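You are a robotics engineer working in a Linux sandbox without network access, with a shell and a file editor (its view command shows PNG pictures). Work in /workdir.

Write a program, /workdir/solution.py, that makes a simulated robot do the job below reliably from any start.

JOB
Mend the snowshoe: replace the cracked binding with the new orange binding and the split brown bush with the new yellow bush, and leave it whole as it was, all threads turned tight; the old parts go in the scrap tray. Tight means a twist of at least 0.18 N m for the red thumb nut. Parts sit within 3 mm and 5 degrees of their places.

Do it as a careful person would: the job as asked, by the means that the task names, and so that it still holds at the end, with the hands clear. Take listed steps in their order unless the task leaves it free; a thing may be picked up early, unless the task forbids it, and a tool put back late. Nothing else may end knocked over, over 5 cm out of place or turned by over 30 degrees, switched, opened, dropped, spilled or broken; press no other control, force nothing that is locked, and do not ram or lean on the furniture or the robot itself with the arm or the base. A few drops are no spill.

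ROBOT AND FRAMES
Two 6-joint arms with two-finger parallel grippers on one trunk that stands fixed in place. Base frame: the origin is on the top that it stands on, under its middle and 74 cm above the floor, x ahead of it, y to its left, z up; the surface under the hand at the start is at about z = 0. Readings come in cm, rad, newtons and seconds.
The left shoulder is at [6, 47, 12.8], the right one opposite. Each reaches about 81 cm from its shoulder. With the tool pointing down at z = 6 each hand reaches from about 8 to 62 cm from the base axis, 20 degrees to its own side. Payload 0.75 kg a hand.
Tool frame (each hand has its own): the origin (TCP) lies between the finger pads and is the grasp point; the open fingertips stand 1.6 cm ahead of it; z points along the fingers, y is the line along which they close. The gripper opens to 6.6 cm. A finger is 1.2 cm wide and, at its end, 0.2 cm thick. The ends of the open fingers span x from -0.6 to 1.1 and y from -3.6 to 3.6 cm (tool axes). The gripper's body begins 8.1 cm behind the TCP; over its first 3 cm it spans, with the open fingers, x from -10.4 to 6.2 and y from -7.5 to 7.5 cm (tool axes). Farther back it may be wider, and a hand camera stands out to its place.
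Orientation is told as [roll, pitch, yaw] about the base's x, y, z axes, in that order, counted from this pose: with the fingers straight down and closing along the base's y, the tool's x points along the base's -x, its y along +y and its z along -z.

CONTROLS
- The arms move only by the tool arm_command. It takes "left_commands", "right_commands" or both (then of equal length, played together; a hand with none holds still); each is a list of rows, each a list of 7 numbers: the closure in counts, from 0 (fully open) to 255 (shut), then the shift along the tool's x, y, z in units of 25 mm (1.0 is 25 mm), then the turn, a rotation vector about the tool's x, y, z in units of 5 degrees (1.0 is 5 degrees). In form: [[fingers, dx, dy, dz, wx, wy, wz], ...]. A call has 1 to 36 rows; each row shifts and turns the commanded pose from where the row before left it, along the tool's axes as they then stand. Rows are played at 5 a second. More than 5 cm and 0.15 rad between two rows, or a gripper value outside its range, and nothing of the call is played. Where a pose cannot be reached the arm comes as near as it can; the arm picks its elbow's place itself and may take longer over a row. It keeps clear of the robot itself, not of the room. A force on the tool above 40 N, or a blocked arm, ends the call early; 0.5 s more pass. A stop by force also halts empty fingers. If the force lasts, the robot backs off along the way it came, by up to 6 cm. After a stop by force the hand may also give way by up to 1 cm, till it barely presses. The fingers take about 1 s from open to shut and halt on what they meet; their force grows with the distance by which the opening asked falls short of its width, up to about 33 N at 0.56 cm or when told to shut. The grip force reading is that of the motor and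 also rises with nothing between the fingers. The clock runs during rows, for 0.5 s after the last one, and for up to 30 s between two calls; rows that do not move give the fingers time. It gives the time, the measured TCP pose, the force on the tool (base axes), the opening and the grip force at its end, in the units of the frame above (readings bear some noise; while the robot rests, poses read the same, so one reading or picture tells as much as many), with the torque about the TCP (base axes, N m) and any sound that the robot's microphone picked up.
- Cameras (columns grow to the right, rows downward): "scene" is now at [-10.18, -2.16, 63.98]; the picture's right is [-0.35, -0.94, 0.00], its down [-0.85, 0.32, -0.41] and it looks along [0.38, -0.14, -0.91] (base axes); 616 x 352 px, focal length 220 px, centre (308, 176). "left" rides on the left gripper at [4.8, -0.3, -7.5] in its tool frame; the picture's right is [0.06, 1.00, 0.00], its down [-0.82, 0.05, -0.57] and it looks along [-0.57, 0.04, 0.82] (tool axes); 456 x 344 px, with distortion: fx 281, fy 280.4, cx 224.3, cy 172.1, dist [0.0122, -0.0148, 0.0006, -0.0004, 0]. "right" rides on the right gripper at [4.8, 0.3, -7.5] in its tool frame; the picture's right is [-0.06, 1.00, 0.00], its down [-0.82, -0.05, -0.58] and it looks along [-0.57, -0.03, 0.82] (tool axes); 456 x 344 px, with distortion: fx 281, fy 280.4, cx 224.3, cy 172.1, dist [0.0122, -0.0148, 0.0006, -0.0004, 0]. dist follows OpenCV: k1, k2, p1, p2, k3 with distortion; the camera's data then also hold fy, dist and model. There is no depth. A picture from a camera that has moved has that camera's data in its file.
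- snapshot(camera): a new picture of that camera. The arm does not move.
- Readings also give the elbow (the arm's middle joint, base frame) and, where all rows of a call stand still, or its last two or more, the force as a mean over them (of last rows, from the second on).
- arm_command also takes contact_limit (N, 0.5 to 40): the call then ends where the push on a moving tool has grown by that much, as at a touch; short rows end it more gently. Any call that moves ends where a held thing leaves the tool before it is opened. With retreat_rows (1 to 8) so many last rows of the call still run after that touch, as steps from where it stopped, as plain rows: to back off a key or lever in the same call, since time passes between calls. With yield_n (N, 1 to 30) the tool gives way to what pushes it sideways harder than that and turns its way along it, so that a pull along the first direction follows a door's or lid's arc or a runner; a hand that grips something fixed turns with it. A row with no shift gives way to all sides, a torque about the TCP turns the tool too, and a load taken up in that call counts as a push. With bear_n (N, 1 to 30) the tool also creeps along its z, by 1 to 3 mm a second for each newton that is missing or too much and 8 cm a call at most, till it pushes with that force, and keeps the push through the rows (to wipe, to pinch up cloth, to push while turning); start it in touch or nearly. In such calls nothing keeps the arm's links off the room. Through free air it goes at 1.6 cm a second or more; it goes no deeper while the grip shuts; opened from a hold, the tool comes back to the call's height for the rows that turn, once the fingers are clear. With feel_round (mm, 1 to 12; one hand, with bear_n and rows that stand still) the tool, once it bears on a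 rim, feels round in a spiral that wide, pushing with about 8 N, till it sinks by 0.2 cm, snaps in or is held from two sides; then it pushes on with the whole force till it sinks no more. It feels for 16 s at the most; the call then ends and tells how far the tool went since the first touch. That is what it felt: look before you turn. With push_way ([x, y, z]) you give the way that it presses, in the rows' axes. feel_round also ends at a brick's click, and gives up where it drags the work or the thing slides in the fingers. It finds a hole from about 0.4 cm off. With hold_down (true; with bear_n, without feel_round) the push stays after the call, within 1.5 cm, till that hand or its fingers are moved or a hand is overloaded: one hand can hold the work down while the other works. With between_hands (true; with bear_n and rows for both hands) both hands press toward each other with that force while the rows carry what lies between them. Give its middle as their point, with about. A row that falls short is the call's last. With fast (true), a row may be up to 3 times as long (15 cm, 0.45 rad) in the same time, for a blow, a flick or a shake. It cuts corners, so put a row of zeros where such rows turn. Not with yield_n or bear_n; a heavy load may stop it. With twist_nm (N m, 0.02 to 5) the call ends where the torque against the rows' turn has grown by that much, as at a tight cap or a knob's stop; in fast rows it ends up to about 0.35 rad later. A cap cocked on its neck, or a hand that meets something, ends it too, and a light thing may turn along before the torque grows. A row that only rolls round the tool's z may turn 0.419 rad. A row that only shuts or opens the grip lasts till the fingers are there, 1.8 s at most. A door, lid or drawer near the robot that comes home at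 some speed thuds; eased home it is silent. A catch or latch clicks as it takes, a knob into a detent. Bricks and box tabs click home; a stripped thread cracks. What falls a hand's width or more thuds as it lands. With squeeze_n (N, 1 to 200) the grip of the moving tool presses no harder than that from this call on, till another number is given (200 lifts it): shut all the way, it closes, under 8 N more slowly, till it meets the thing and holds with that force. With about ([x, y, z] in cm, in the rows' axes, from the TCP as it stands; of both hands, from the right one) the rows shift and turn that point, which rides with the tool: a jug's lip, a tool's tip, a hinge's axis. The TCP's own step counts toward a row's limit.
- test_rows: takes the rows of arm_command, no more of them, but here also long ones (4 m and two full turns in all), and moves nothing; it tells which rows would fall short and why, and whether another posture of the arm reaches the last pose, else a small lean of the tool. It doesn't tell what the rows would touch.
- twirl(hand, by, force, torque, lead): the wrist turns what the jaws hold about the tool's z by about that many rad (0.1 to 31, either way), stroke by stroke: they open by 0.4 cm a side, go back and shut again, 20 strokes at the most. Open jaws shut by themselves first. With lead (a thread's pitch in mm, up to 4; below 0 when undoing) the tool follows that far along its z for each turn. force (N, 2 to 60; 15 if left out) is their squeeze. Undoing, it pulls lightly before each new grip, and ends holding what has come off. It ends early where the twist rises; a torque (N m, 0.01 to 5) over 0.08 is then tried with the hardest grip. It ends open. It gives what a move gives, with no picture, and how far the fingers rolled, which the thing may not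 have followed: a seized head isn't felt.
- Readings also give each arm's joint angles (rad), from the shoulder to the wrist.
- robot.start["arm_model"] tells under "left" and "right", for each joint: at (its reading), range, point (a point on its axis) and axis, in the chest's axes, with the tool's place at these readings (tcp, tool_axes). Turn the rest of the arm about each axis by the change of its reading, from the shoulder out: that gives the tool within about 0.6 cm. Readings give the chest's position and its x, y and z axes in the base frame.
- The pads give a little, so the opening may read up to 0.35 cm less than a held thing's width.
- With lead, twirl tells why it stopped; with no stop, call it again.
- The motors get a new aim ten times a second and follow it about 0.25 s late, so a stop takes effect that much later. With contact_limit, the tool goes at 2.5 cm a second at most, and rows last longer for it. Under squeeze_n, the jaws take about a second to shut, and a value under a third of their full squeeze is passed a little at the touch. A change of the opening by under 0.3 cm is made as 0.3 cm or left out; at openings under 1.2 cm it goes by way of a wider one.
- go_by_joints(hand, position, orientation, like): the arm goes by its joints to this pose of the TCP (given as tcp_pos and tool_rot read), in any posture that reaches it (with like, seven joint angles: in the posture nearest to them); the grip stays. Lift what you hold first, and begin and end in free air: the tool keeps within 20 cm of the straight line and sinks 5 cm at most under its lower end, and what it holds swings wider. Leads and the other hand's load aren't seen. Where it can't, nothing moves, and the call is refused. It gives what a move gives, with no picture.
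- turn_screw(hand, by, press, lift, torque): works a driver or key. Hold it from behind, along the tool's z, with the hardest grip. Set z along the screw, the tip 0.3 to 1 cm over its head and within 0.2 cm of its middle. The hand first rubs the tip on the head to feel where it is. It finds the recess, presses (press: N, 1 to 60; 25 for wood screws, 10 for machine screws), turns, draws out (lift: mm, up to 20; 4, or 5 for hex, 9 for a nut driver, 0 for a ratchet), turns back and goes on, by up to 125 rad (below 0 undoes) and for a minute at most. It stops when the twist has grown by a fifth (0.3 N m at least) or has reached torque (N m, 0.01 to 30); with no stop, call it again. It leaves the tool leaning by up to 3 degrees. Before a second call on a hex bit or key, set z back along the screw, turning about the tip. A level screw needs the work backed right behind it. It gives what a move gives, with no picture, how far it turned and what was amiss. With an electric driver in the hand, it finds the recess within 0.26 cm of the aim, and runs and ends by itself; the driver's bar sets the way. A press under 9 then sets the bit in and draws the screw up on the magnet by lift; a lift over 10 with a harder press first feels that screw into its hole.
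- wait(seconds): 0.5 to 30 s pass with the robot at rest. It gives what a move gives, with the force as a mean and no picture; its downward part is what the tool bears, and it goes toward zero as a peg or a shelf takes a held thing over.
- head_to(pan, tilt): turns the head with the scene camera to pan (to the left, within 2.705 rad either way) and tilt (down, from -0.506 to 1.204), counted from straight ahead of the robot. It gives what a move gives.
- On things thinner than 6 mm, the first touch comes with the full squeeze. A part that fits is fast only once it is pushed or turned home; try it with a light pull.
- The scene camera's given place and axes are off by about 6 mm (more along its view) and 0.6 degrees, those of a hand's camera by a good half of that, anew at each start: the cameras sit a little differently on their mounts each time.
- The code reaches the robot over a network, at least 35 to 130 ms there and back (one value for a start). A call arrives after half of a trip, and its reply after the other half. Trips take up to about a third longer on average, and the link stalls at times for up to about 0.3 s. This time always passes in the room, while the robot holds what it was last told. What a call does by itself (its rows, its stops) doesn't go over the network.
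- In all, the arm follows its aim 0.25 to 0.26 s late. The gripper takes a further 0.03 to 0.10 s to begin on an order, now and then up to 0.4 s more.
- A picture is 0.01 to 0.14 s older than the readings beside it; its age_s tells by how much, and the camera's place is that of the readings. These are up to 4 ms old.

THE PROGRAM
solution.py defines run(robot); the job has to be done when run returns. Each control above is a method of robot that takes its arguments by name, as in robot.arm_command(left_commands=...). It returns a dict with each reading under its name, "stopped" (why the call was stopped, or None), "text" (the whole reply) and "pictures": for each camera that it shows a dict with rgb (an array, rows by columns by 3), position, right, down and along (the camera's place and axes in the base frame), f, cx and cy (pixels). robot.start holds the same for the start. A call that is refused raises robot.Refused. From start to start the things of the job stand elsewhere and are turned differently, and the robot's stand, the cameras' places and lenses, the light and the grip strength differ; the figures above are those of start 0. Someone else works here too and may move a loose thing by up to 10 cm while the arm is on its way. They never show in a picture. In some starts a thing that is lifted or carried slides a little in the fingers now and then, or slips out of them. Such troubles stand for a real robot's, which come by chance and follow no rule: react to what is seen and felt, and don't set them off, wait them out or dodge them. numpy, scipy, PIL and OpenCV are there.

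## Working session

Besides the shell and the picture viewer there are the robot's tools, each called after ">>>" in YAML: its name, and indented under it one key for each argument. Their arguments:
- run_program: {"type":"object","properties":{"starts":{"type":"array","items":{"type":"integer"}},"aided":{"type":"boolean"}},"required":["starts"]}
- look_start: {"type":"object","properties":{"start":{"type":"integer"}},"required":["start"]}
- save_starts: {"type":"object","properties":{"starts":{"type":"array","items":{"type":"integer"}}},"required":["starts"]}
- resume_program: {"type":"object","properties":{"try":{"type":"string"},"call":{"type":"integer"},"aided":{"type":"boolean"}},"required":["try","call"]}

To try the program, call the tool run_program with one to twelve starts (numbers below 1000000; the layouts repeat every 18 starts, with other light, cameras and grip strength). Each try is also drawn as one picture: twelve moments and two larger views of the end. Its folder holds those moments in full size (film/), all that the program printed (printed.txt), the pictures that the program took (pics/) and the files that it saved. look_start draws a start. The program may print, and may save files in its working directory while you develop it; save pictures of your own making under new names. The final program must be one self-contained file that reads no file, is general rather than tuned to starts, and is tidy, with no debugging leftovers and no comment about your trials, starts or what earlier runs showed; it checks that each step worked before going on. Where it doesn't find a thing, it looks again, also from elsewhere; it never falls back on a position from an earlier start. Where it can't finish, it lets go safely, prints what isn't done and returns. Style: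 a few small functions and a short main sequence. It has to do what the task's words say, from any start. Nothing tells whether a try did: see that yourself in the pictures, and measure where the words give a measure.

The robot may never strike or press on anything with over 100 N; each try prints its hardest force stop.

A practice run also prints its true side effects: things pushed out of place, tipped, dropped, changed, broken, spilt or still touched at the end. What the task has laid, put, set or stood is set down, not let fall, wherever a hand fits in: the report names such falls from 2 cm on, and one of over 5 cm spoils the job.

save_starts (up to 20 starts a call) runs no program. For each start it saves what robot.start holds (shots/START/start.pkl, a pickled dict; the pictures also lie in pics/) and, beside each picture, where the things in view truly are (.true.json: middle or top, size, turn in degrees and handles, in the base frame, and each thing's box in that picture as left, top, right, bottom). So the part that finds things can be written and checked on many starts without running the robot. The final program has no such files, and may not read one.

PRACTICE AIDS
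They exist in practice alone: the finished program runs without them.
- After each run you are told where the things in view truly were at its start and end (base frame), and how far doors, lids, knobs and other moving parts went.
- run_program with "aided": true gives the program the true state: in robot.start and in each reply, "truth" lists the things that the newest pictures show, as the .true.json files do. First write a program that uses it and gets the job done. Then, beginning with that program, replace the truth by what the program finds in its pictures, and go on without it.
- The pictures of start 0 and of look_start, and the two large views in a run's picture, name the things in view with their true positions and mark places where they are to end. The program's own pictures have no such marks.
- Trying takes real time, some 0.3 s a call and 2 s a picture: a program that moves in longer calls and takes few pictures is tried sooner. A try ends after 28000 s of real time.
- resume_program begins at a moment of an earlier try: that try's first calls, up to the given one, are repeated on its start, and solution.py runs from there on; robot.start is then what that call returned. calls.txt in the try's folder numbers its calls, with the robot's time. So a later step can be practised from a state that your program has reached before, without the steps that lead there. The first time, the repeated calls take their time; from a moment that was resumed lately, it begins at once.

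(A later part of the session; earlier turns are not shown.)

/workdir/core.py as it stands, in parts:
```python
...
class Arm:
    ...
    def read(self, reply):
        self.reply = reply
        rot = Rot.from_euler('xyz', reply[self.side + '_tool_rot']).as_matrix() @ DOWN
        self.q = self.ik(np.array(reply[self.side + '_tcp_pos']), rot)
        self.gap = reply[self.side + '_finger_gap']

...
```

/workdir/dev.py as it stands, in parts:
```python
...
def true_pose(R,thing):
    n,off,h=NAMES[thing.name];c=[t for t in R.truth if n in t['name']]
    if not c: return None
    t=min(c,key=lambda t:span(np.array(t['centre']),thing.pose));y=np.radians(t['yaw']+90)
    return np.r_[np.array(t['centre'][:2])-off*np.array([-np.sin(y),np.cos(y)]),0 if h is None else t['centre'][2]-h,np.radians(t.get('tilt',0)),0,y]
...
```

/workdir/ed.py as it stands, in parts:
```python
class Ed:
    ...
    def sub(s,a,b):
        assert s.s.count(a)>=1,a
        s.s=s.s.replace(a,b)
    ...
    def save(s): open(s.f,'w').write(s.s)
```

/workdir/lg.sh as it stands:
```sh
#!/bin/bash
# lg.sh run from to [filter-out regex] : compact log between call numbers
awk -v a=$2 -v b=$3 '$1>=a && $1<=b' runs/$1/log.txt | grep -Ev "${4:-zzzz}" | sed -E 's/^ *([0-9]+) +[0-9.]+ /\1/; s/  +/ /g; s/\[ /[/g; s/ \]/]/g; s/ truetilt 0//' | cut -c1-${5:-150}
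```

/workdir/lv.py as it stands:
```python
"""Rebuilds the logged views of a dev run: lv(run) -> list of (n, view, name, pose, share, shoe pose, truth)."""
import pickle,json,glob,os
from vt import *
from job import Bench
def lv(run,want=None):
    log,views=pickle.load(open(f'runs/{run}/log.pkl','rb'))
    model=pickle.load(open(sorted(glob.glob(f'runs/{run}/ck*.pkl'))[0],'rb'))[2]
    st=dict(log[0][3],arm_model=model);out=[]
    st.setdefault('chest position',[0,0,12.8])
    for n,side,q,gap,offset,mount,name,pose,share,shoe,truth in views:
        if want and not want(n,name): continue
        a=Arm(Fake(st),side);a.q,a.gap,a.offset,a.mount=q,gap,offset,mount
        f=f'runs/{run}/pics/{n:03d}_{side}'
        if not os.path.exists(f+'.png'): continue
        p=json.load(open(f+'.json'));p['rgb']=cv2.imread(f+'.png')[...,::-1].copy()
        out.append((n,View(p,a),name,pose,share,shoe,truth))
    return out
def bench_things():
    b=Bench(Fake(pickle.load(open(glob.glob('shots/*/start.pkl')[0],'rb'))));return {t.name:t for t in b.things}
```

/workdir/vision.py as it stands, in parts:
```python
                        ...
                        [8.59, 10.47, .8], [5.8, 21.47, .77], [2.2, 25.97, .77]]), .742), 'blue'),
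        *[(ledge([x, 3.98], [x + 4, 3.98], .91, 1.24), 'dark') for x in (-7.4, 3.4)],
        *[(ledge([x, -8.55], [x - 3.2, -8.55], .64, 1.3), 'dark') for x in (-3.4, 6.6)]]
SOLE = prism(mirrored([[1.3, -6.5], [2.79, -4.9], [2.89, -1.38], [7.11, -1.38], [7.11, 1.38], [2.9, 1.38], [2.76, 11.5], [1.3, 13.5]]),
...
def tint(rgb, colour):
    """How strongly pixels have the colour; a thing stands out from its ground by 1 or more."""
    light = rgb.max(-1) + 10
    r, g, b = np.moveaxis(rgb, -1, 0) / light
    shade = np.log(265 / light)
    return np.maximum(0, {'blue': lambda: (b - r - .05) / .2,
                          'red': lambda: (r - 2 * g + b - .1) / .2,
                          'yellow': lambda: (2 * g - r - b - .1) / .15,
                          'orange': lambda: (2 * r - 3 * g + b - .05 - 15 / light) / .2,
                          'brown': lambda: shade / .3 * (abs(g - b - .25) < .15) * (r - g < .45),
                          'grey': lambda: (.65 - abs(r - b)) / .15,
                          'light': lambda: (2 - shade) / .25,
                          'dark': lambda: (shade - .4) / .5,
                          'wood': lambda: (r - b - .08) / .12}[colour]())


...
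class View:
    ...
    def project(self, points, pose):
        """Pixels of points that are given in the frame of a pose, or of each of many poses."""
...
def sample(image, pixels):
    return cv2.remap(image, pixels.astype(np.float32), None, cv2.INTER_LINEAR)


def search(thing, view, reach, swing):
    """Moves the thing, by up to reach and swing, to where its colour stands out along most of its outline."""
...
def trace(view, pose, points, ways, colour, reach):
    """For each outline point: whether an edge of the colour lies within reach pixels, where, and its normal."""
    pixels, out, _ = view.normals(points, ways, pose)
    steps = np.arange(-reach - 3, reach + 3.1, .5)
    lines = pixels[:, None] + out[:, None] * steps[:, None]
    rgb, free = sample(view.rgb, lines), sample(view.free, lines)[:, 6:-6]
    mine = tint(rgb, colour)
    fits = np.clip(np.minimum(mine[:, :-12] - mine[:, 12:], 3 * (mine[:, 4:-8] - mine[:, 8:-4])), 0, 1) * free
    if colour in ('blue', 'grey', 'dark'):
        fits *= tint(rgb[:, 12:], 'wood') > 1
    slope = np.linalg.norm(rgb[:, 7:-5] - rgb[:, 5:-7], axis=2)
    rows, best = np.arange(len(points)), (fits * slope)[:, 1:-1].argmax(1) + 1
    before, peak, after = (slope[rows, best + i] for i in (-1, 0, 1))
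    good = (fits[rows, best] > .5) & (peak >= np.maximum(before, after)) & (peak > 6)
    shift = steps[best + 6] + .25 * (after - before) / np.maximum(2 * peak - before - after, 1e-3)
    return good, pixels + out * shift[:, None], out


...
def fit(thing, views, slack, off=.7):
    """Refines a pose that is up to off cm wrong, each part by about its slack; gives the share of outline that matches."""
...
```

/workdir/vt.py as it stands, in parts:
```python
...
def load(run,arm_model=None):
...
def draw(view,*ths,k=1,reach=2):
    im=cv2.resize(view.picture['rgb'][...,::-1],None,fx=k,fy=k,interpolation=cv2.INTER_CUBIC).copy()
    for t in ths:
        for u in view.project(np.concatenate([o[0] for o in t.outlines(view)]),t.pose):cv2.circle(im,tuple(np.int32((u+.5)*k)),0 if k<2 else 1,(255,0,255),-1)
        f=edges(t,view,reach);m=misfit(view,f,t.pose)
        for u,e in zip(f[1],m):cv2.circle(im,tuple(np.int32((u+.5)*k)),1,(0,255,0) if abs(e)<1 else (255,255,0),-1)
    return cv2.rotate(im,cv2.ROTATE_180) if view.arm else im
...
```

View /workdir/a.png

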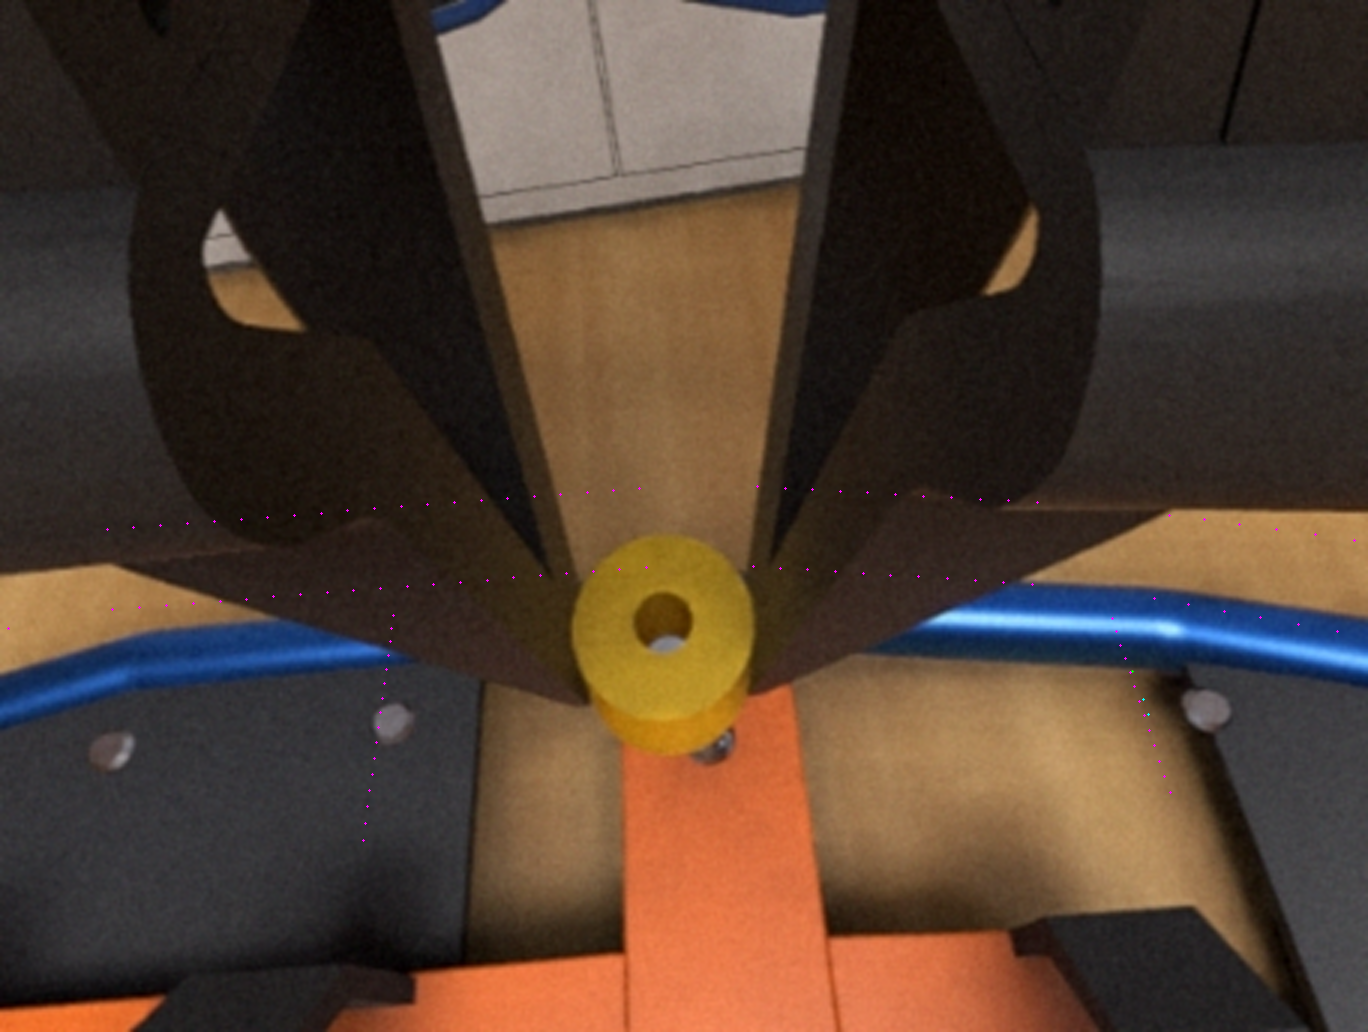

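```bash
cd /workdir && grep "fit snowshoe" runs/022_start8/log.txt | tail -22 | sed -E 's/  +/ /g' | cut -c1-120; ls runs/022_start8/pics/*.png | tail -100 | xargs -n1 basename | cut -c1-4 | tr '\n' ' '
```

```text
 32 74.8 fit snowshoe 0.19 [ 33.4 -14.1 -0.32] [0.9 0.2 1.6] err [14. 4. -3.2] truetilt 0
 35 85.0 fit snowshoe 0.29 [ 32.92 -14.19 0.03] [0. 0. 0.2] err [9.2 3.1 0.3] truetilt 0
 45 107.0 fit snowshoe 0.28 [ 32.92 -14.16 0.05] [0. 0. 0.2] err [9.2 3.4 0.5] truetilt 0
 99 208.9 fit snowshoe 0.29 [ 32.63 -14.35 -0. ] [ 0. 0. -0.5] err [ 9.1 2.5 -0. ] truetilt 0
 114 233.8 fit snowshoe 0.26 [ 32.64 -14.35 0.02] [ 0. 0. -0.5] err [9.2 3.5 0.2] truetilt 0
 169 337.6 fit snowshoe 0.21 [ 32.25 -14.2 0.01] [ 0. 0. -1.8] err [9.1 6. 0.1] truetilt 0
 184 364.4 fit snowshoe 0.28 [ 32.27 -14.5 0.03] [ 0. 0. -1.5] err [9.3 3. 0.3] truetilt 0
 186 365.9 fit snowshoe 0.28 [ 32.27 -14.5 0. ] [ 0. 0. -1.5] err [9.3 3. 0. ] truetilt 0
 204 402.1 fit snowshoe 0.29 [ 32.27 -14.5 0.02] [ 0. 0. -1.5] err [9.3 3. 0.2] truetilt 0
 242 478.8 fit snowshoe 0.29 [ 32.25 -14.54 0.03] [ 0. 0. -1.5] err [9.1 2.6 0.3] truetilt 0
 284 564.9 fit snowshoe 0.26 [ 32.28 -14.57 0.03] [ 0. 0. -1.5] err [9.4 3.2 0.3] truetilt 0
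 311 608.0 fit snowshoe 0.27 [ 32.25 -14.59 0.01] [ 0. 0. -1.5] err [9.1 3.1 0.1] truetilt 0
 338 650.0 fit snowshoe 0.22 [ 32.25 -14.51 -0.01] [ 0. 0. -1.6] err [ 9.1 3.8 -0.1] truetilt 0
 447 804.0 fit snowshoe 0.18 [ 32.25 -14.25 0.03] [ 0. 0. -1.7] err [9.1 6.4 0.3] truetilt 0
 547 943.6 fit snowshoe 0.19 [ 32.28 -14.18 0.04] [ 0. 0. -1.7] err [9.4 7.2 0.4] truetilt 0
 647 1083.2 fit snowshoe 0.18 [ 32.34 -13.91 0.01] [ 0. 0. -1.4] err [10. 10.9 0.1] truetilt 0
 746 1221.7 fit snowshoe 0.30 [ 32.29 -14.7 0.03] [ 0. 0. -1.8] err [9.5 3. 0.3] truetilt 0
 771 1258.9 fit snowshoe 0.28 [ 32.32 -14.7 0.02] [ 0. 0. -1.7] err [8.8 3. 0.2] truetilt 0
 839 1388.6 fit snowshoe 0.23 [ 32.2 -14.41 0.03] [ 0. 0. -2.5] err [8.6 5.9 0.3] truetilt 0
 944 1537.2 fit snowshoe 0.28 [ 32.25 -14.75 0.03] [ 0. 0. -2.1] err [9.1 3.5 0.3] truetilt 0
 971 1579.0 fit snowshoe 0.29 [ 32.32 -14.74 -0.01] [ 0. 0. -2.] err [ 8.8 2.6 -0.1] truetilt 0
1040 1707.1 fit snowshoe 0.26 [ 32.61 -14.79 0.01] [ 0. 0. -1.3] err [8.7 3.1 0.1] truetilt 0
606_ 613_ 617_ 619_ 623_ 625_ 630_ 632_ 636_ 638_ 642_ 644_ 648_ 650_ 654_ 656_ 660_ 662_ 666_ 668_ 673_ 675_ 679_ 681_ 685_ 687_ 691_ 702_ 704_ 708_ 715_ 719_ 721_ 725_ 727_ 731_ 733_ 737_ 739_ 743_ 745_ 749_ 751_ 755_ 758_ 762_ 764_ 768_ 770_ 774_ 776_ 780_ 782_ 786_ 788_ 792_ 804_ 806_ 810_ 816_ 820_ 826_ 829_ 835_ 843_ 850_ 857_ 866_ 873_ 881_ 895_ 899_ 901_ 905_ 911_ 915_ 917_ 924_ 926_ 930_ 932_ 936_ 938_ 942_ 944_ 948_ 950_ 955_ 957_ 961_ 963_ 968_ 970_ 974_ 976_ 982_ 985_ 989_ 991_ 995_ 
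```

```bash
cd /workdir && sed -n 1,14p runs/022_start8/calls.txt; python3 - <<'E'
import pickle,glob,os
log,views=pickle.load(open('runs/022_start8/log.pkl','rb'))
sn=[(n,k['camera']) for n,name,k,r in log if name=='snapshot']
fs=sorted((int(os.path.basename(f).split('_')[0]),os.path.basename(f)) for f in glob.glob('runs/022_start8/pics/*.png'))
print(len(sn),len(fs));print(sn[:12]);print(fs[3:15]);print(sn[-5:],fs[-5:])
print([r for n,name,k,r in log if name=='snapshot'][3]['text'][:600])
E
```

```text
1 1.8 s arm_command
2 4.5 s arm_command
3 5.8 s head_to
4 5.8 s snapshot
5 10.4 s arm_command
6 10.4 s snapshot
7 14.1 s arm_command
8 14.2 s snapshot
9 19.9 s arm_command
10 19.9 s snapshot
11 23.6 s arm_command
12 23.7 s snapshot
13 27.7 s arm_command
14 27.8 s snapshot
240 243
[(4, 'scene'), (6, 'right'), (8, 'right'), (10, 'right'), (12, 'right'), (14, 'right'), (16, 'right'), (18, 'right'), (21, 'left'), (23, 'left'), (25, 'left'), (28, 'left')]
[(5, '005_scene.png'), (7, '007_right.png'), (10, '010_right.png'), (13, '013_right.png'), (15, '015_right.png'), (18, '018_right.png'), (21, '021_right.png'), (23, '023_right.png'), (27, '027_left.png'), (30, '030_left.png'), (33, '033_left.png'), (37, '037_left.png')]
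[(1007, 'right'), (1014, 'right'), (1021, 'right'), (1034, 'right'), (1040, 'right')] [(1070, '1070_right.png'), (1077, '1077_right.png'), (1085, '1085_right.png'), (1098, '1098_right.png'), (1104, '1104_right.png')]
taken
```

```bash
cd /workdir && python3 - <<'E'
s=open('lv.py').read()
s=s.replace("    for n,side,q","    files=sorted((int(os.path.basename(f).split('_')[0]),f[:-4]) for f in glob.glob(f'runs/{run}/pics/*.png'))\n    files=dict(zip([n for n,name,k,r in log if name=='snapshot'][::-1],[f for _,f in files][::-1]))\n    for n,side,q")
s=s.replace("f=f'runs/{run}/pics/{n:03d}_{side}'\n        if not os.path.exists(f+'.png'): continue","f=files[n]")
open('lv.py','w').write(s)
E
python3 - <<'E'
from lv import *
T=bench_things()
ims=[]
for n,v,name,pose,share,shoe,truth in lv('022_start8',lambda n,name:name=='snowshoe' and n in(647,746)):
    T[name].pose=pose;ims.append(draw(v,T[name],k=2))
cv2.imwrite('a.png',np.hstack(ims))
E
```

```text
(no output)
```

View /workdir/a.png

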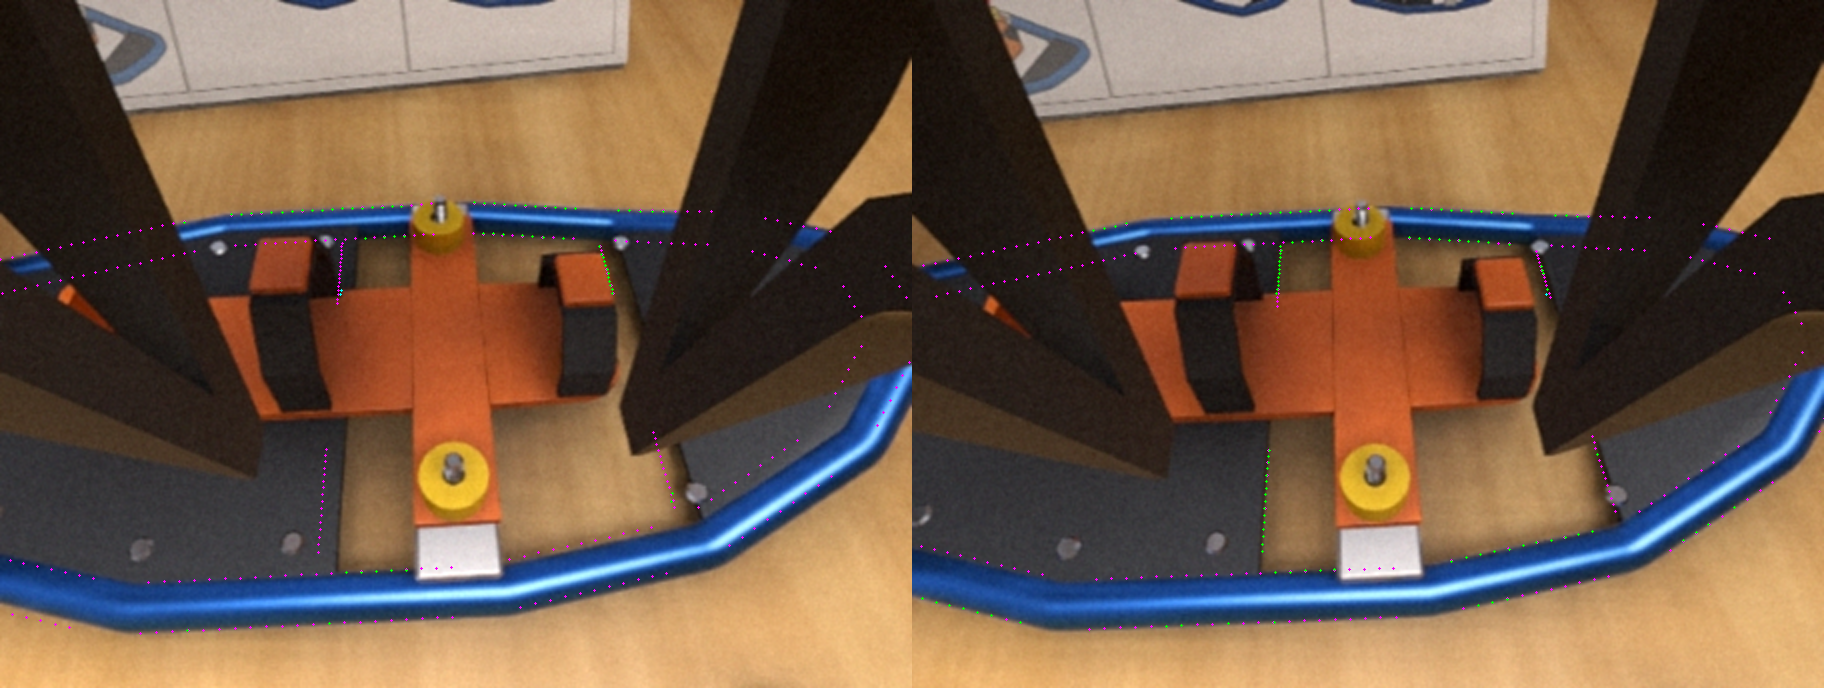

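```bash
cd /workdir && nproc && cat > shoetest.py <<'E'
import sys
from lv import *
import vision
from multiprocessing import Pool
from dev import true_pose
class R: pass
RUNS=[d[5:] for d in sorted(glob.glob('runs/02[12]_*'))]
def one(run):
    shoe=bench_things()['snowshoe'];rng=np.random.default_rng(1);out=[]
    V=[x for x in lv(run,lambda n,name:name=='snowshoe' and n>33) if x[1].arm.side=='right']
    ref=[]
    for n,v,name,pose,share,_,truth in V:
        R.truth=truth;shoe.pose=pose;ref.append(true_pose(R,shoe))
    off=np.median([x[3]-r for x,r in zip(V,ref)],axis=0)
    for (n,v,name,pose,share,_,truth),r in zip(V,ref):
        res=[]
        for k in range(3):
            shoe.pose=(r+off)*[1,1,0,0,0,1]+rng.uniform(-1,1,6)*[.8,.8,0,0,0,.03]
            vision.search(shoe,v,1,.04);s=shoe.pose.copy();sh=vision.fit(shoe,[v],[.5,.5,.03,0,0,.03])
            res.append(np.r_[10*(s-r-off)[:2],10*(shoe.pose-r-off)[:2],np.degrees(shoe.pose-r-off)[5],sh])
        out.append(res)
    return np.array(out)
if __name__=='__main__':
    with Pool(8) as p: O=p.map(one,RUNS)
    for run,o in zip(RUNS,O):
        f=o.reshape(-1,6);print(run,len(o),'search max',abs(f[:,:2]).max(0),'fit sd',f[:,2:5].std(0),'max',abs(f[:,2:4]).max(0),'spread',np.ptp(o[...,3],axis=1).max().round(1),'share',f[:,5].min().round(2),np.median(f[:,5]).round(2))
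E
time OMP_NUM_THREADS=1 python3 shoetest.py
```

```text
2
021_start1 18 search max [4.3  3.27] fit sd [0.33 0.38 0.23] max [0.79 0.69] spread 0.0 share 0.25 0.28
021_start17 18 search max [ 3.02 10.55] fit sd [0.34 0.84 0.3 ] max [0.79 6.04] spread 6.0 share 0.21 0.25
021_start3 16 search max [1.54 5.43] fit sd [0.33 0.38 0.2 ] max [0.7  0.96] spread 0.1 share 0.24 0.27
021_start4 16 search max [ 3.86 10.76] fit sd [0.57 0.33 0.22] max [1.37 0.67] spread 0.0 share 0.22 0.24
022_start0 17 search max [3.45 6.89] fit sd [0.32 0.32 0.25] max [0.65 0.61] spread 0.0 share 0.26 0.28
022_start10 17 search max [2.77 7.24] fit sd [0.45 0.38 0.37] max [0.92 1.03] spread 0.0 share 0.25 0.28
022_start2 18 search max [3.75 9.99] fit sd [0.24 0.33 0.34] max [0.57 1.69] spread 1.8 share 0.2 0.24
022_start5 18 search max [2.87 5.95] fit sd [0.35 0.2  0.31] max [0.94 0.45] spread 0.0 share 0.28 0.31
022_start6 18 search max [ 4.3  10.73] fit sd [0.39 0.27 0.24] max [1.09 0.55] spread 0.0 share 0.21 0.22
022_start7 19 search max [3.91 8.39] fit sd [0.31 0.41 0.36] max [0.6 0.8] spread 0.0 share 0.26 0.28
022_start8 21 search max [ 3.67 12.08] fit sd [0.29 2.1  0.24] max [0.86 7.76] spread 7.1 share 0.15 0.28
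022_start9 18 search max [4.34 5.64] fit sd [0.42 0.38 0.24] max [0.99 0.83] spread 0.1 share 0.22 0.24
real	0m22.216s
user	0m40.342s
sys	0m1.518s
```

```bash
cd /workdir && cp vision.py vision_v2.py && cp job.py job_v2.py && cp core.py core_v2.py && python3 - <<'E'
from lv import *
T=bench_things();shoe=T['snowshoe']
for run in [d[5:] for d in sorted(glob.glob('runs/02[12]_*'))]:
    n,v,name,pose,share,_,truth=[x for x in lv(run,lambda n,name:name=='snowshoe' and 33<n<50)][0]
    def col(x,y,z):
        c=sample(v.rgb,v.project(np.array([[x+d,y,z] for d in(-.5,0,.5)]),pose)[None])[0].mean(0);return f'{np.int32(c)} {(c[0]-c[2])/(c.max()+10):.2f}'
    print(run[4:],'deck',col(-5,4.6,1.2),'toe',col(-5,-9.2,1.2),'shadow',col(-5,-8.3,.64),col(-5,3.7,.9),'wood',col(-5,-4,0))
E
```

```text
start1 deck [43 42 46] -0.06 toe [49 50 55] -0.09 shadow [56 40 24] 0.48 [85 65 43] 0.45 wood [153 118  77] 0.47
start17 deck [69 66 68] 0.01 toe [85 82 85] 0.01 shadow [97 69 43] 0.50 [124  92  61] 0.47 wood [209 159 105] 0.47
start3 deck [49 49 52] -0.05 toe [65 66 70] -0.06 shadow [89 66 40] 0.49 [97 74 47] 0.47 wood [181 143  92] 0.47
start4 deck [68 64 65] 0.03 toe [75 70 73] 0.02 shadow [89 61 37] 0.53 [141 102  64] 0.51 wood [225 167 104] 0.51
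start0 deck [43 45 45] -0.05 toe [50 52 53] -0.05 shadow [63 48 28] 0.48 [85 67 42] 0.45 wood [153 123  76] 0.47
start10 deck [64 65 71] -0.08 toe [66 67 74] -0.09 shadow [94 70 44] 0.48 [123  95  67] 0.42 wood [199 158 108] 0.44
start2 deck [48 47 49] -0.02 toe [59 59 63] -0.06 shadow [83 60 36] 0.50 [99 74 47] 0.47 wood [167 131  83] 0.47
start5 deck [59 59 64] -0.07 toe [66 66 73] -0.08 shadow [81 59 37] 0.48 [117  91  61] 0.44 wood [199 158 104] 0.45
start6 deck [54 51 53] 0.02 toe [60 57 59] 0.01 shadow [81 56 32] 0.53 [103  74  47] 0.49 wood [176 132  82] 0.50
start7 deck [40 40 44] -0.08 toe [45 46 50] -0.08 shadow [67 50 30] 0.47 [84 65 43] 0.44 wood [136 106  70] 0.45
start8 deck [56 54 57] -0.02 toe [67 67 72] -0.05 shadow [88 65 40] 0.48 [107  81  54] 0.45 wood [169 130  86] 0.46
start9 deck [58 57 56] 0.03 toe [68 66 66] 0.03 shadow [82 59 34] 0.51 [105  80  49] 0.49 wood [177 138  84] 0.49
```

```bash
cd /workdir && cat ed.py && python3 - <<'E'
from ed import Ed
e=Ed('vision.py')
e.sub(".91, 1.24), 'dark')",".91, 1.24), 'grey')")
e.sub(".64, 1.3), 'dark')",".64, 1.3), 'grey')")
e.sub("                          'dark': lambda: (shade - .4) / .5,\n","")
e.sub("('blue', 'grey', 'dark')","('blue', 'grey')")
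e.save()
E
OMP_NUM_THREADS=1 python3 shoetest.py
```

```text
class Ed:
    def __init__(s,f): s.f=f; s.s=open(f).read()
    def sub(s,a,b):
        assert s.s.count(a)>=1,a
        s.s=s.s.replace(a,b)
    def block(s,start,end,new):
        a=s.s.index(start);b=s.s.index(end,a) if end else len(s.s);s.s=s.s[:a]+new+s.s[b:]
    def save(s): open(s.f,'w').write(s.s)
021_start1 18 search max [4.3  3.27] fit sd [0.33 0.38 0.23] max [0.74 0.71] spread 0.0 share 0.27 0.3
021_start17 18 search max [ 3.02 10.55] fit sd [0.33 0.25 0.29] max [0.81 0.47] spread 0.0 share 0.26 0.28
021_start3 16 search max [1.54 5.43] fit sd [0.33 0.39 0.2 ] max [0.76 1.05] spread 0.0 share 0.26 0.31
021_start4 16 search max [ 3.86 10.76] fit sd [0.57 0.31 0.22] max [1.39 0.69] spread 0.1 share 0.24 0.26
022_start0 17 search max [3.45 6.89] fit sd [0.33 0.31 0.25] max [0.68 0.58] spread 0.0 share 0.28 0.3
022_start10 17 search max [2.77 7.24] fit sd [0.45 0.37 0.37] max [0.99 1.05] spread 0.0 share 0.28 0.32
022_start2 18 search max [3.75 9.99] fit sd [0.25 0.24 0.34] max [0.61 0.5 ] spread 0.0 share 0.24 0.25
022_start5 18 search max [2.87 5.95] fit sd [0.34 0.2  0.31] max [0.9  0.54] spread 0.0 share 0.32 0.34
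022_start6 18 search max [ 4.3  10.73] fit sd [0.39 0.26 0.24] max [1.07 0.5 ] spread 0.0 share 0.23 0.25
022_start7 19 search max [3.91 8.39] fit sd [0.31 0.41 0.36] max [0.61 0.87] spread 0.0 share 0.28 0.3
022_start8 21 search max [ 3.67 12.08] fit sd [0.23 0.28 0.21] max [0.46 0.64] spread 0.0 share 0.28 0.31
022_start9 18 search max [4.34 5.64] fit sd [0.41 0.38 0.24] max [0.97 0.9 ] spread 0.0 share 0.24 0.26
```

```bash
cd /workdir && ./lg.sh 022_start7 195 235 | cut -c1-140; echo ......; ./lg.sh 022_start7 378 420 | cut -c1-140; ./lg.sh 022_start7 420 510 "mv r|pin|sight" | cut -c1-120
```

```text
196 mv r [43.59 -6.25 7.66] tilt[-0.4 -0.3] q5=0.79 e=[-2 1 10 -3 -9 -3] Fz=6.5 Tz=-0.08 gap=4.48 miss [-0.4 -0.7 -0.2]
197 mv r [43.63 -6.19 6.12] tilt[-0.2 -0.1] q5=0.79 e=[2 1 8 -3 -6 3] Fz=6.0 Tz=0.01 gap=4.48 miss [-0. -0.1 -0.6]
198 shut r [43.65 -6.18 6.04] tilt[-0.2 -0.1] q5=0.79 e=[2 0 8 -3 -5 1] Fz=6.5 Tz=-0.03 gap=2.38
198 set_down right [17.65 -19.74 0. 0. 0. -0.01]
199 mv r [43.63 -6.19 11.01] tilt[-0. -0.2] q5=0.79 e=[1 4 -12 0 5 1] Fz=-5.9 Tz=0.08 gap=2.38 miss [-0.2 -0.1 0.1]
200 mv r [17.98 -19.86 10.82] tilt[0. 0.1] q5=1.11 e=[2 -22 1 3 1 3] Fz=1.2 Tz=-0.04 gap=2.36 miss [0. -1.2 -1.8]
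201 mv r [17.98 -19.67 3.12] tilt[0.2 0.2] q5=1.11 e=[1 4 4 5 -3 -5] Fz=8.0 Tz=-0.05 gap=2.36 miss [0.1 0.7 1.6]
202 mv r [18.03 -19.68 1.84] tilt[0.1 0.5] q5=1.11 e=[-1 18 4 2 -8 -2] Fz=18.7 Tz=-0.04 gap=2.36 miss [0.6 0.6 4.8]
204 ===== 2 take_off_bushes
204 pin_shoe
204 sight_shoe right
205 mv r [18.06 -19.62 11.03] tilt[0. 0.8] q5=1.11 e=[2 -23 -9 -2 5 5] Fz=-10.3 Tz=0.02 gap=4.56 miss [0.3 0.5 0.3]
206 mv r [29.72 -5.94 13.] tilt[0.1 -0.1] q5=1.01 e=[-1 2 -10 -1 3 -3] Fz=-4.9 Tz=0.0 gap=4.56 miss [1.8 -0.9 -0.]
208 fit snowshoe 0.27 [37.53 -6.02 0.05] [0. 0. -1.4] err [9.1 0.8 0.5]
208 park sound bush
208 grasp right sound bush
208 sight_shoe right
209 mv r [29.49 -5.88 12.86] tilt[-0.1 -0.3] q5=1.01 e=[2 -39 5 3 -5 3] Fz=1.5 Tz=0.0 gap=6.56 miss [-0.5 -0.6 -1.4]
210 fit snowshoe 0.27 [37.52 -6.02 0.02] [0. 0. -1.4] err [9. 0.8 0.2]
211 mv r [43.64 -5.98 10.8] tilt[-0.4 -0.1] q5=0.79 e=[-2 -4 0 -2 -2 -4] Fz=-5.9 Tz=-0.02 gap=6.56 miss [0.2 1.9 -2.]
213 mv r [43.56 -6.32 5.83] tilt[0. -0.2] q5=0.78 e=[2 5 1 -2 -2 -2] Fz=5.2 Tz=-0.01 gap=4.56 miss [-0.6 -1.5 -0.7]
214 mv r [43.6 -6.15 4.34] tilt[-0.2 -0.1] q5=0.79 e=[1 1 8 2 -6 4] Fz=5.8 Tz=-0.01 gap=4.56 miss [-0.2 0.2 -0.6]
215 shut r [43.43 -6.22 3.85] tilt[-0.5 -0.2] q5=0.79 e=[2 1 -7 -2 5 -5] Fz=-0.9 Tz=-0.01 gap=2.72
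216 raised Missed('the jaws did not shut on the sound bush')
216 put_aside right
217 grasp right sound bush
217 sight_shoe right
218 mv r [43.37 -6.15 10.97] tilt[-0.5 0.] q5=0.80 e=[1 4 -13 -5 7 1] Fz=-5.9 Tz=0.06 gap=4.52 miss [-0.2 0.2 -0.3]
219 mv r [29.46 -5.89 13.13] tilt[0.1 0.1] q5=1.02 e=[2 -36 4 -2 -3 1] Fz=2.2 Tz=0.01 gap=4.52 miss [-0.7 -0.8 1.3]
221 fit snowshoe 0.28 [37.53 -6.03 0.03] [0. 0. -1.4] err [9.2 0.6 0.3]
222 mv r [43.71 -6.11 11.05] tilt[0.1 0.4] q5=0.78 e=[-1 3 -10 1 6 -1] Fz=-5.5 Tz=-0.05 gap=6.6 miss [0.8 0.7 0.5]
224 mv r [43.63 -6.26 5.78] tilt[-0.3 -0.1] q5=0.79 e=[3 2 7 -3 -6 1] Fz=5.8 Tz=-0.02 gap=4.5 miss [-0. -0.8 -1.2]
225 mv r [43.58 -6.16 4.25] tilt[0.1 -0.2] q5=0.79 e=[1 2 5 -1 -3 -4] Fz=2.0 Tz=-0.03 gap=4.5 miss [-0.6 0.2 -1.5]
226 shut r [43.55 -6.16 4.16] tilt[0.1 -0.2] q5=0.78 e=[0 2 2 0 -1 0] Fz=7.3 Tz=-0.06 gap=2.08
226 set_down right [22.29 -9.65 0. 0. 0. -0.02]
227 mv r [43.5 -6.11 10.49] tilt[-0.3 -0.3] q5=0.77 e=[0 1 -13 -4 7 1] Fz=-5.5 Tz=-0.01 gap=2.08 miss [-0.5 0.5 -5.1]
228 mv r [22.54 -9.63 11.32] tilt[0.3 -0.2] q5=1.12 e=[2 -31 8 -1 -7 0] Fz=-0.2 Tz=0.0 gap=2.08 miss [0.3 0.1 3.2]
229 mv r [22.42 -9.57 3.02] tilt[0.4 0.1] q5=1.12 e=[-4 4 4 4 -3 -5] Fz=5.5 Tz=-0.06 gap=2.08 miss [-0.9 0.7 1.7]
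230 mv r [22.44 -9.6 1.66] tilt[0.2 -0.] q5=1.12 e=[-4 12 6 3 -10 -6] Fz=13.4 Tz=-0.12 gap=2.08 miss [-0.7 0.4 4.1]
233 mv l [38.28 16.02 10.97] tilt[0. -0.3] q5=-2.42 e=[-1 -37 -8 1 1 -7] Fz=-9.1 Tz=0.02 gap=4.56 miss [0.8 0.4 -0.3]
234 mv l [34.07 47.08 24.66] tilt[-0.1 -0.] q5=-0.08 e=[1 -24 5 3 5 2] Fz=4.1 Tz=0.0 gap=4.56 miss [0.7 0.8 -1.4]
234 scrap split bush
234 grasp right split bush
234 sight_shoe right
235 mv r [22.39 -9.56 11.06] tilt[0.1 0.1] q5=1.11 e=[0 -32 -9 1 3 1] Fz=-8.5 Tz=0.05 gap=4.48 miss [-0.5 0.3 0.6]
......
378 mv r [43.51 -6.31 10.85] tilt[-0. -0.5] q5=0.79 e=[-2 3 -13 -2 4 -4] Fz=-5.5 Tz=0.0 gap=1.78 miss [-0.9 -0.8 -1.5]
379 mv r [43.51 -6.34 7.27] tilt[-0.1 -0.2] q5=0.79 e=[-2 4 1 1 -1 -3] Fz=6.5 Tz=-0.05 gap=1.78 miss [-0.9 -1. -1.6]
380 fit sound bush 0.51 [43.4 -6.43 5.3] [0.1 0.5 -1.5] err [11. 0.7 -1.]
381 mv r [43.4 -6.21 6.71] tilt[0.2 -0.8] q5=0.80 e=[2 1 6 -2 -6 2] Fz=2.5 Tz=0.02 gap=1.78 miss [-0.3 -1.1 -2.6]
382 mv r [43.37 -6.07 6.83] tilt[0.2 -0.3] q5=0.79 e=[2 -45 6 1 -4 -1] Fz=-5.0 Tz=0.01 gap=1.78 miss [-0.6 0.4 -1.4]
383 mv r [43.45 -6.03 6.57] tilt[0.7 -0.2] q5=0.79 e=[1 7 11 -1 -7 7] Fz=16.5 Tz=-0.06 gap=1.8 miss [0.2 0.7 3.5]
385 fit sound bush 0.51 [43.52 -6.07 4.51] [0. -1.1 -1.2] err [11.2 0.3 -1.9] truetilt 1
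386 mv r [43.43 -5.95 8.3] tilt[0.5 0.2] q5=0.79 e=[-2 -42 -8 3 4 -3] Fz=-7.2 Tz=0.05 gap=1.78 miss [0.7 1.3 5.1]
387 fit sound bush 0.47 [43.4 -6.02 6.2] [0.5 -0.8 -1.3] err [11. 0.8 -3.]
388 mv r [43.35 -6.08 6.92] tilt[-0.3 -0.4] q5=0.79 e=[-3 2 5 3 -3 -3] Fz=5.1 Tz=-0.07 gap=1.78 miss [-0.4 0.4 -1.8]
389 mv r [43.37 -6.1 6.57] tilt[-0.3 -0.4] q5=0.79 e=[-3 2 14 5 -13 -4] Fz=14.6 Tz=-0.13 gap=1.8 miss [-0.2 0.2 2.2]
391 fit sound bush 0.51 [43.51 -6.12 4.46] [0.5 -0.5 -1.3] err [12.1 -0.2 -2.4]
392 mv r [43.57 -6. 6.54] tilt[0.3 0.9] q5=0.80 e=[1 43 5 -2 -15 -6] Fz=26.4 Tz=-0.08 gap=1.84 miss [0.4 0.3 21.8]
393 mv r [43.61 -6.09 7.87] tilt[-0.4 -0.5] q5=0.79 e=[2 1 -7 0 3 -4] Fz=-4.3 Tz=0.0 gap=1.8 miss [1.4 0.2 0.6]
394 fit sound bush 0.53 [43.61 -6.19 5.74] [-0.2 -0.2 -1.5] err [12.1 0.1 -2.6] truetilt 2
395 mv r [43.4 -6.09 7.17] tilt[-0.8 -0.] q5=0.79 e=[-2 -44 5 1 -4 -3] Fz=0.5 Tz=-0.04 gap=1.8 miss [-0.7 0.2 0.3]
396 mv r [43.5 -6.16 6.53] tilt[-0.7 -0.4] q5=0.79 e=[3 2 13 -2 -13 -1] Fz=8.8 Tz=-0.07 gap=1.8 miss [0.3 -0.5 1.4]
398 fit sound bush 0.51 [43.59 -6.15 4.33] [-0.3 -0.5 -0.8] err [11.9 0.5 -3.7] truetilt 2
399 mv r [43.67 -6.02 6.55] tilt[-0.1 0.9] q5=0.78 e=[-2 30 26 4 -33 0] Fz=26.6 Tz=-0.05 gap=1.84 miss [1. 0.5 21.1]
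400 mv r [43.41 -5.85 7.91] tilt[-0.9 0.3] q5=0.79 e=[2 0 -6 2 3 2] Fz=-3.7 Tz=0.08 gap=1.8 miss [0.6 1.5 0.1]
401 fit sound bush 0.51 [43.43 -5.93 5.7] [0.2 -0.1 -1.6] err [12.3 0.7 -4.] truetilt 2
402 mv r [43.38 -6. 7.37] tilt[-1. 0.1] q5=0.79 e=[-2 -45 8 -2 -6 -4] Fz=1.5 Tz=-0.04 gap=1.8 miss [0.3 0. 1.7]
403 mv r [43.4 -6.11 6.52] tilt[-1. -0.2] q5=0.79 e=[-2 1 11 2 -12 -6] Fz=14.4 Tz=-0.04 gap=1.8 miss [0.5 -1.1 0.7]
405 fit sound bush 0.51 [43.5 -6.12 4.33] [-0.3 -0.7 -1.] err [12. -0.2 -3.7] truetilt 2
406 mv r [43.54 -6.02 6.54] tilt[-0.3 1.5] q5=0.78 e=[-2 37 12 3 -21 -4] Fz=28.4 Tz=-0.11 gap=1.84 miss [0.4 0.3 20.7]
407 mv r [43.26 -6.09 7.6] tilt[-1.2 0.5] q5=0.78 e=[2 3 -15 3 8 -2] Fz=-3.6 Tz=-0.02 gap=1.8 miss [0.1 -0.4 -3.1]
408 fit sound bush 0.49 [43.3 -6.16 5.36] [-0.4 -0.2 -1.3] err [13. 0.4 -4.4] truetilt 2
409 mv r [43.18 -6.15 7.39] tilt[-1.3 0.5] q5=0.78 e=[-3 -44 8 5 -8 -3] Fz=-0.1 Tz=0.01 gap=1.8 miss [-0.3 -0.7 1.5]
410 mv r [43.19 -6.07 6.5] tilt[-1.7 1.] q5=0.78 e=[-1 0 11 -2 -9 -3] Fz=13.7 Tz=-0.03 gap=1.82 miss [-0.2 0.1 0.1]
412 fit sound bush 0.44 [43.18 -6.05 4.26] [0.3 -0.3 -1.2] err [12.8 0.5 -3.4] truetilt 2
413 mv r [43.3 -5.78 6.33] tilt[-0.9 2.7] q5=0.78 e=[1 37 6 -2 -6 -2] Fz=24.1 Tz=-0.08 gap=1.82 miss [1.1 2. 19.]
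414 mv r [43.32 -6.22 7.77] tilt[-2. 1.4] q5=0.77 e=[-1 3 -13 -4 7 -3] Fz=-3.3 Tz=0.03 gap=1.8 miss [0.8 -0.3 -1.1]
415 fit sound bush 0.49 [43.34 -6.27 5.53] [-0.2 -0.3 -1.6] err [12.4 0.3 -4.7] truetilt 2
416 mv r [43.17 -6.25 7.16] tilt[-2.4 1.3] q5=0.77 e=[-3 1 6 3 -5 -4] Fz=4.9 Tz=-0.02 gap=1.8 miss [-0.5 -0.1 -0.8]
417 mv r [43.14 -6.19 6.53] tilt[-2.6 1.7] q5=0.77 e=[-2 3 7 -3 -7 -5] Fz=14.7 Tz=-0.06 gap=1.8 miss [-0.9 0.4 0.4]
419 fit sound bush 0.49 [43.33 -6.12 4.28] [0.4 -0.7 -1.1] err [12.3 0.8 -4.2] truetilt 2
420 mv r [43.44 -6.03 6.54] tilt[-2.4 3.] q5=0.76 e=[1 35 14 -6 -22 0] Fz=21.9 Tz=-0.04 gap=1.84 miss [0.7 0.5 20.6]
422 fit sound bush 0.51 [43.31 -6.16 5.76] [0. 0.6 -1.3] err [12.1 0.4 -4.4] truetilt 2
427 fit sound bush 0.47 [43.48 -6.32 4.3] [0.2 -0.7 -1.] err [12.8 0.8 -4.] truetilt 1
430 fit sound bush 0.49 [43.75 -6.2 5.57] [-0.4 -1. -1.6] err [12.5 0. -4.3]
436 fit sound bush 0.51 [43.48 -6.15 4.34] [-0.1 -0.2 -1.2] err [12.8 0.5 -3.6] truetilt 1
439 fit sound bush 0.56 [43.43 -6.09 5.83] [-0.3 -0.1 -1.4] err [11.3 0.1 -2.7]
445 fit sound bush 0.40 [43.42 -5.93 4.32] [-0.1 -0.8 -1.4] err [11.2 0.7 -2.8] truetilt 1
448 fit sound bush 0.58 [43.24 -5.91 6.04] [-0.1 0.1 -1.8] err [11.4 -0.1 -2.6] truetilt 2
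452 fit sound bush 0.53 [43.05 -5.95 3.68] [-0.5 -0.3 -0.8] err [11.5 0.5 -3.2] truetilt 2
455 fit sound bush 0.53 [43.03 -6.12 5.67] [-0.4 -0.2 -1.4] err [11.3 -0.2 -3.3] truetilt 2
460 fit sound bush 0.49 [43.25 -6.21 4.43] [0.5 -0.4 -1.3] err [11.5 -0.1 -2.7] truetilt 3
463 fit sound bush 0.27 [43.33 -6.42 5.34] [0.4 -0.4 -1.7] err [12.3 0.8 -5.6] truetilt 23
467 fit sound bush 0.36 [43.22 -6.52 4.25] [0.4 -0.4 -1.3] err [12.2 0.8 -6.5] truetilt 22
470 fit sound bush 0.33 [43.5 -6.39 5.66] [-0. -0.3 -1.3] err [12. 0.1 -6.4] truetilt 25
474 fit sound bush 0.33 [43.28 -6.52 3.74] [-0.1 0.2 -1.2] err [11.8 -0.2 -7.6] truetilt 24
475 raised Missed('the sound bush does not go over the studs')
475 put_aside right
475 set_down right [17.29 -13.17 0. 0. 0. -0.03]
487 fit snowshoe 0.28 [38.17 -6.74 0.03] [0. 0. -0.4] err [9.7 1.6 0.3]
487 grasp right sound bush
487 find right sound bush
489 search sound bush r2.5 1.00 [17.77 -12.74 -0.02]
489 fit sound bush 0.89 [17.55 -12.97 -0.24] [0.3 -0.3 -1.1] err [10.5 4.3 -2.4]
493 fit sound bush 0.93 [17.41 -13.18 0.15] [0.3 -0.3 -1.1] err [9.1 2.2 1.5]
496 shut r [17.68 -13.21 1.91] tilt[0.3 0.2] q5=1.20 e=[1 1 2 0 0 0] Fz=5.9 Tz=0.03 gap=1.68
496 slip_on right [43.97 -6.78 2.5 0. 0. -0.01]
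500 fit sound bush 0.49 [44.03 -7.01 5.28] [-0.4 0.7 -0.3] err [10.3 -0.1 -1.2] truetilt 1
504 fit sound bush 0.51 [43.92 -6.86 4.06] [-0.2 -0.6 -0.3] err [10.2 0.4 0.6]
510 fit sound bush 0.64 [43.88 -6.82 2.62] [0. -0.2 -0.6] err [8.8 0.8 1.2]
510 ===== 6 fit_and_tighten_nuts
510 mount nut
```

```bash
cd /workdir && python3 - <<'E'
import re,glob
for d in sorted(glob.glob('runs/02[12]_*')):
    out=[];cur=None
    for l in open(d+'/log.txt'):
        m=re.search(r'grasp (\w)\w+ (.*)',l)
        if m: cur=m[1]+':'+m[2][:3]
        m=re.search(r' shut .*gap=(\S+)',l)
        if m and cur: out.append(cur+m[1]);cur=None
    print(d[9:],*[o for o in out if 'nut' not in o])
E
python3 - <<'E'
from lv import *
T=bench_things()
ims=[]
for n,v,name,pose,share,shoe,truth in lv('022_start7',lambda n,name:n in(380,385,408,463,500,504)):
    T[name].pose=pose;im=draw(v,T[name],k=4);ims.append(im[560:1160,650:1200])
cv2.imwrite('a.png',np.vstack([np.hstack(ims[:3]),np.hstack(ims[3:])]))
E
```

```text
start1 r:sou2.07 r:spl2.07 l:spl1.84 r:cra1.72 l:cra1.72 r:ora1.62 r:new1.8 r:sou1.85
start17 r:sou2.08 r:spl2.08 l:spl1.83 r:cra1.7 l:cra1.7 r:ora1.66 r:new1.81 r:sou1.81
start3 l:cra1.71 r:sou2.07 l:spl2.07 l:cra1.71 r:ora1.71 r:new1.68 r:sou1.79 l:ora1.71
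start4 r:sou2.09 l:spl2.09 l:cra1.56 r:ora1.58 r:new1.8 r:sou1.82
start0 r:sou2.08 r:spl2.08 l:spl1.82 r:cra1.72 l:cra1.72 r:ora1.72 r:new1.77 r:sou1.82
start10 l:cra1.72 r:sou2.07 r:spl2.07 l:spl1.83 r:cra1.72 l:cra1.6 r:ora1.72 r:new1.79 r:sou1.79 l:ora1.72
start2 r:sou2.07 r:spl2.07 l:spl1.81 r:cra1.7 l:cra1.7 r:ora1.7 r:new1.78 r:sou1.78
start5 r:sou2.08 r:spl2.08 l:spl1.82 r:cra1.7 l:cra1.7 r:ora1.7 r:new1.8 r:sou1.82
start6 r:sou2.07 r:spl2.07 l:spl1.85 r:cra1.7 l:cra1.59 r:ora1.7 r:new1.7 r:sou1.81
start7 l:cra1.56 r:sou2.72 r:sou2.08 r:spl2.08 l:spl1.84 r:cra1.72 l:cra1.58 r:ora1.72 r:new1.74 r:sou1.78 r:sou1.68 l:ora1.56
start8 r:sou2.07 r:spl2.07 l:spl1.84 r:cra1.72 l:cra1.56 r:ora1.62 r:new1.82 r:sou1.85
start9 r:sou2.08 r:spl2.08 l:spl1.83 r:cra1.7 l:cra1.55 r:ora1.7 r:new1.76 r:sou1.68
```

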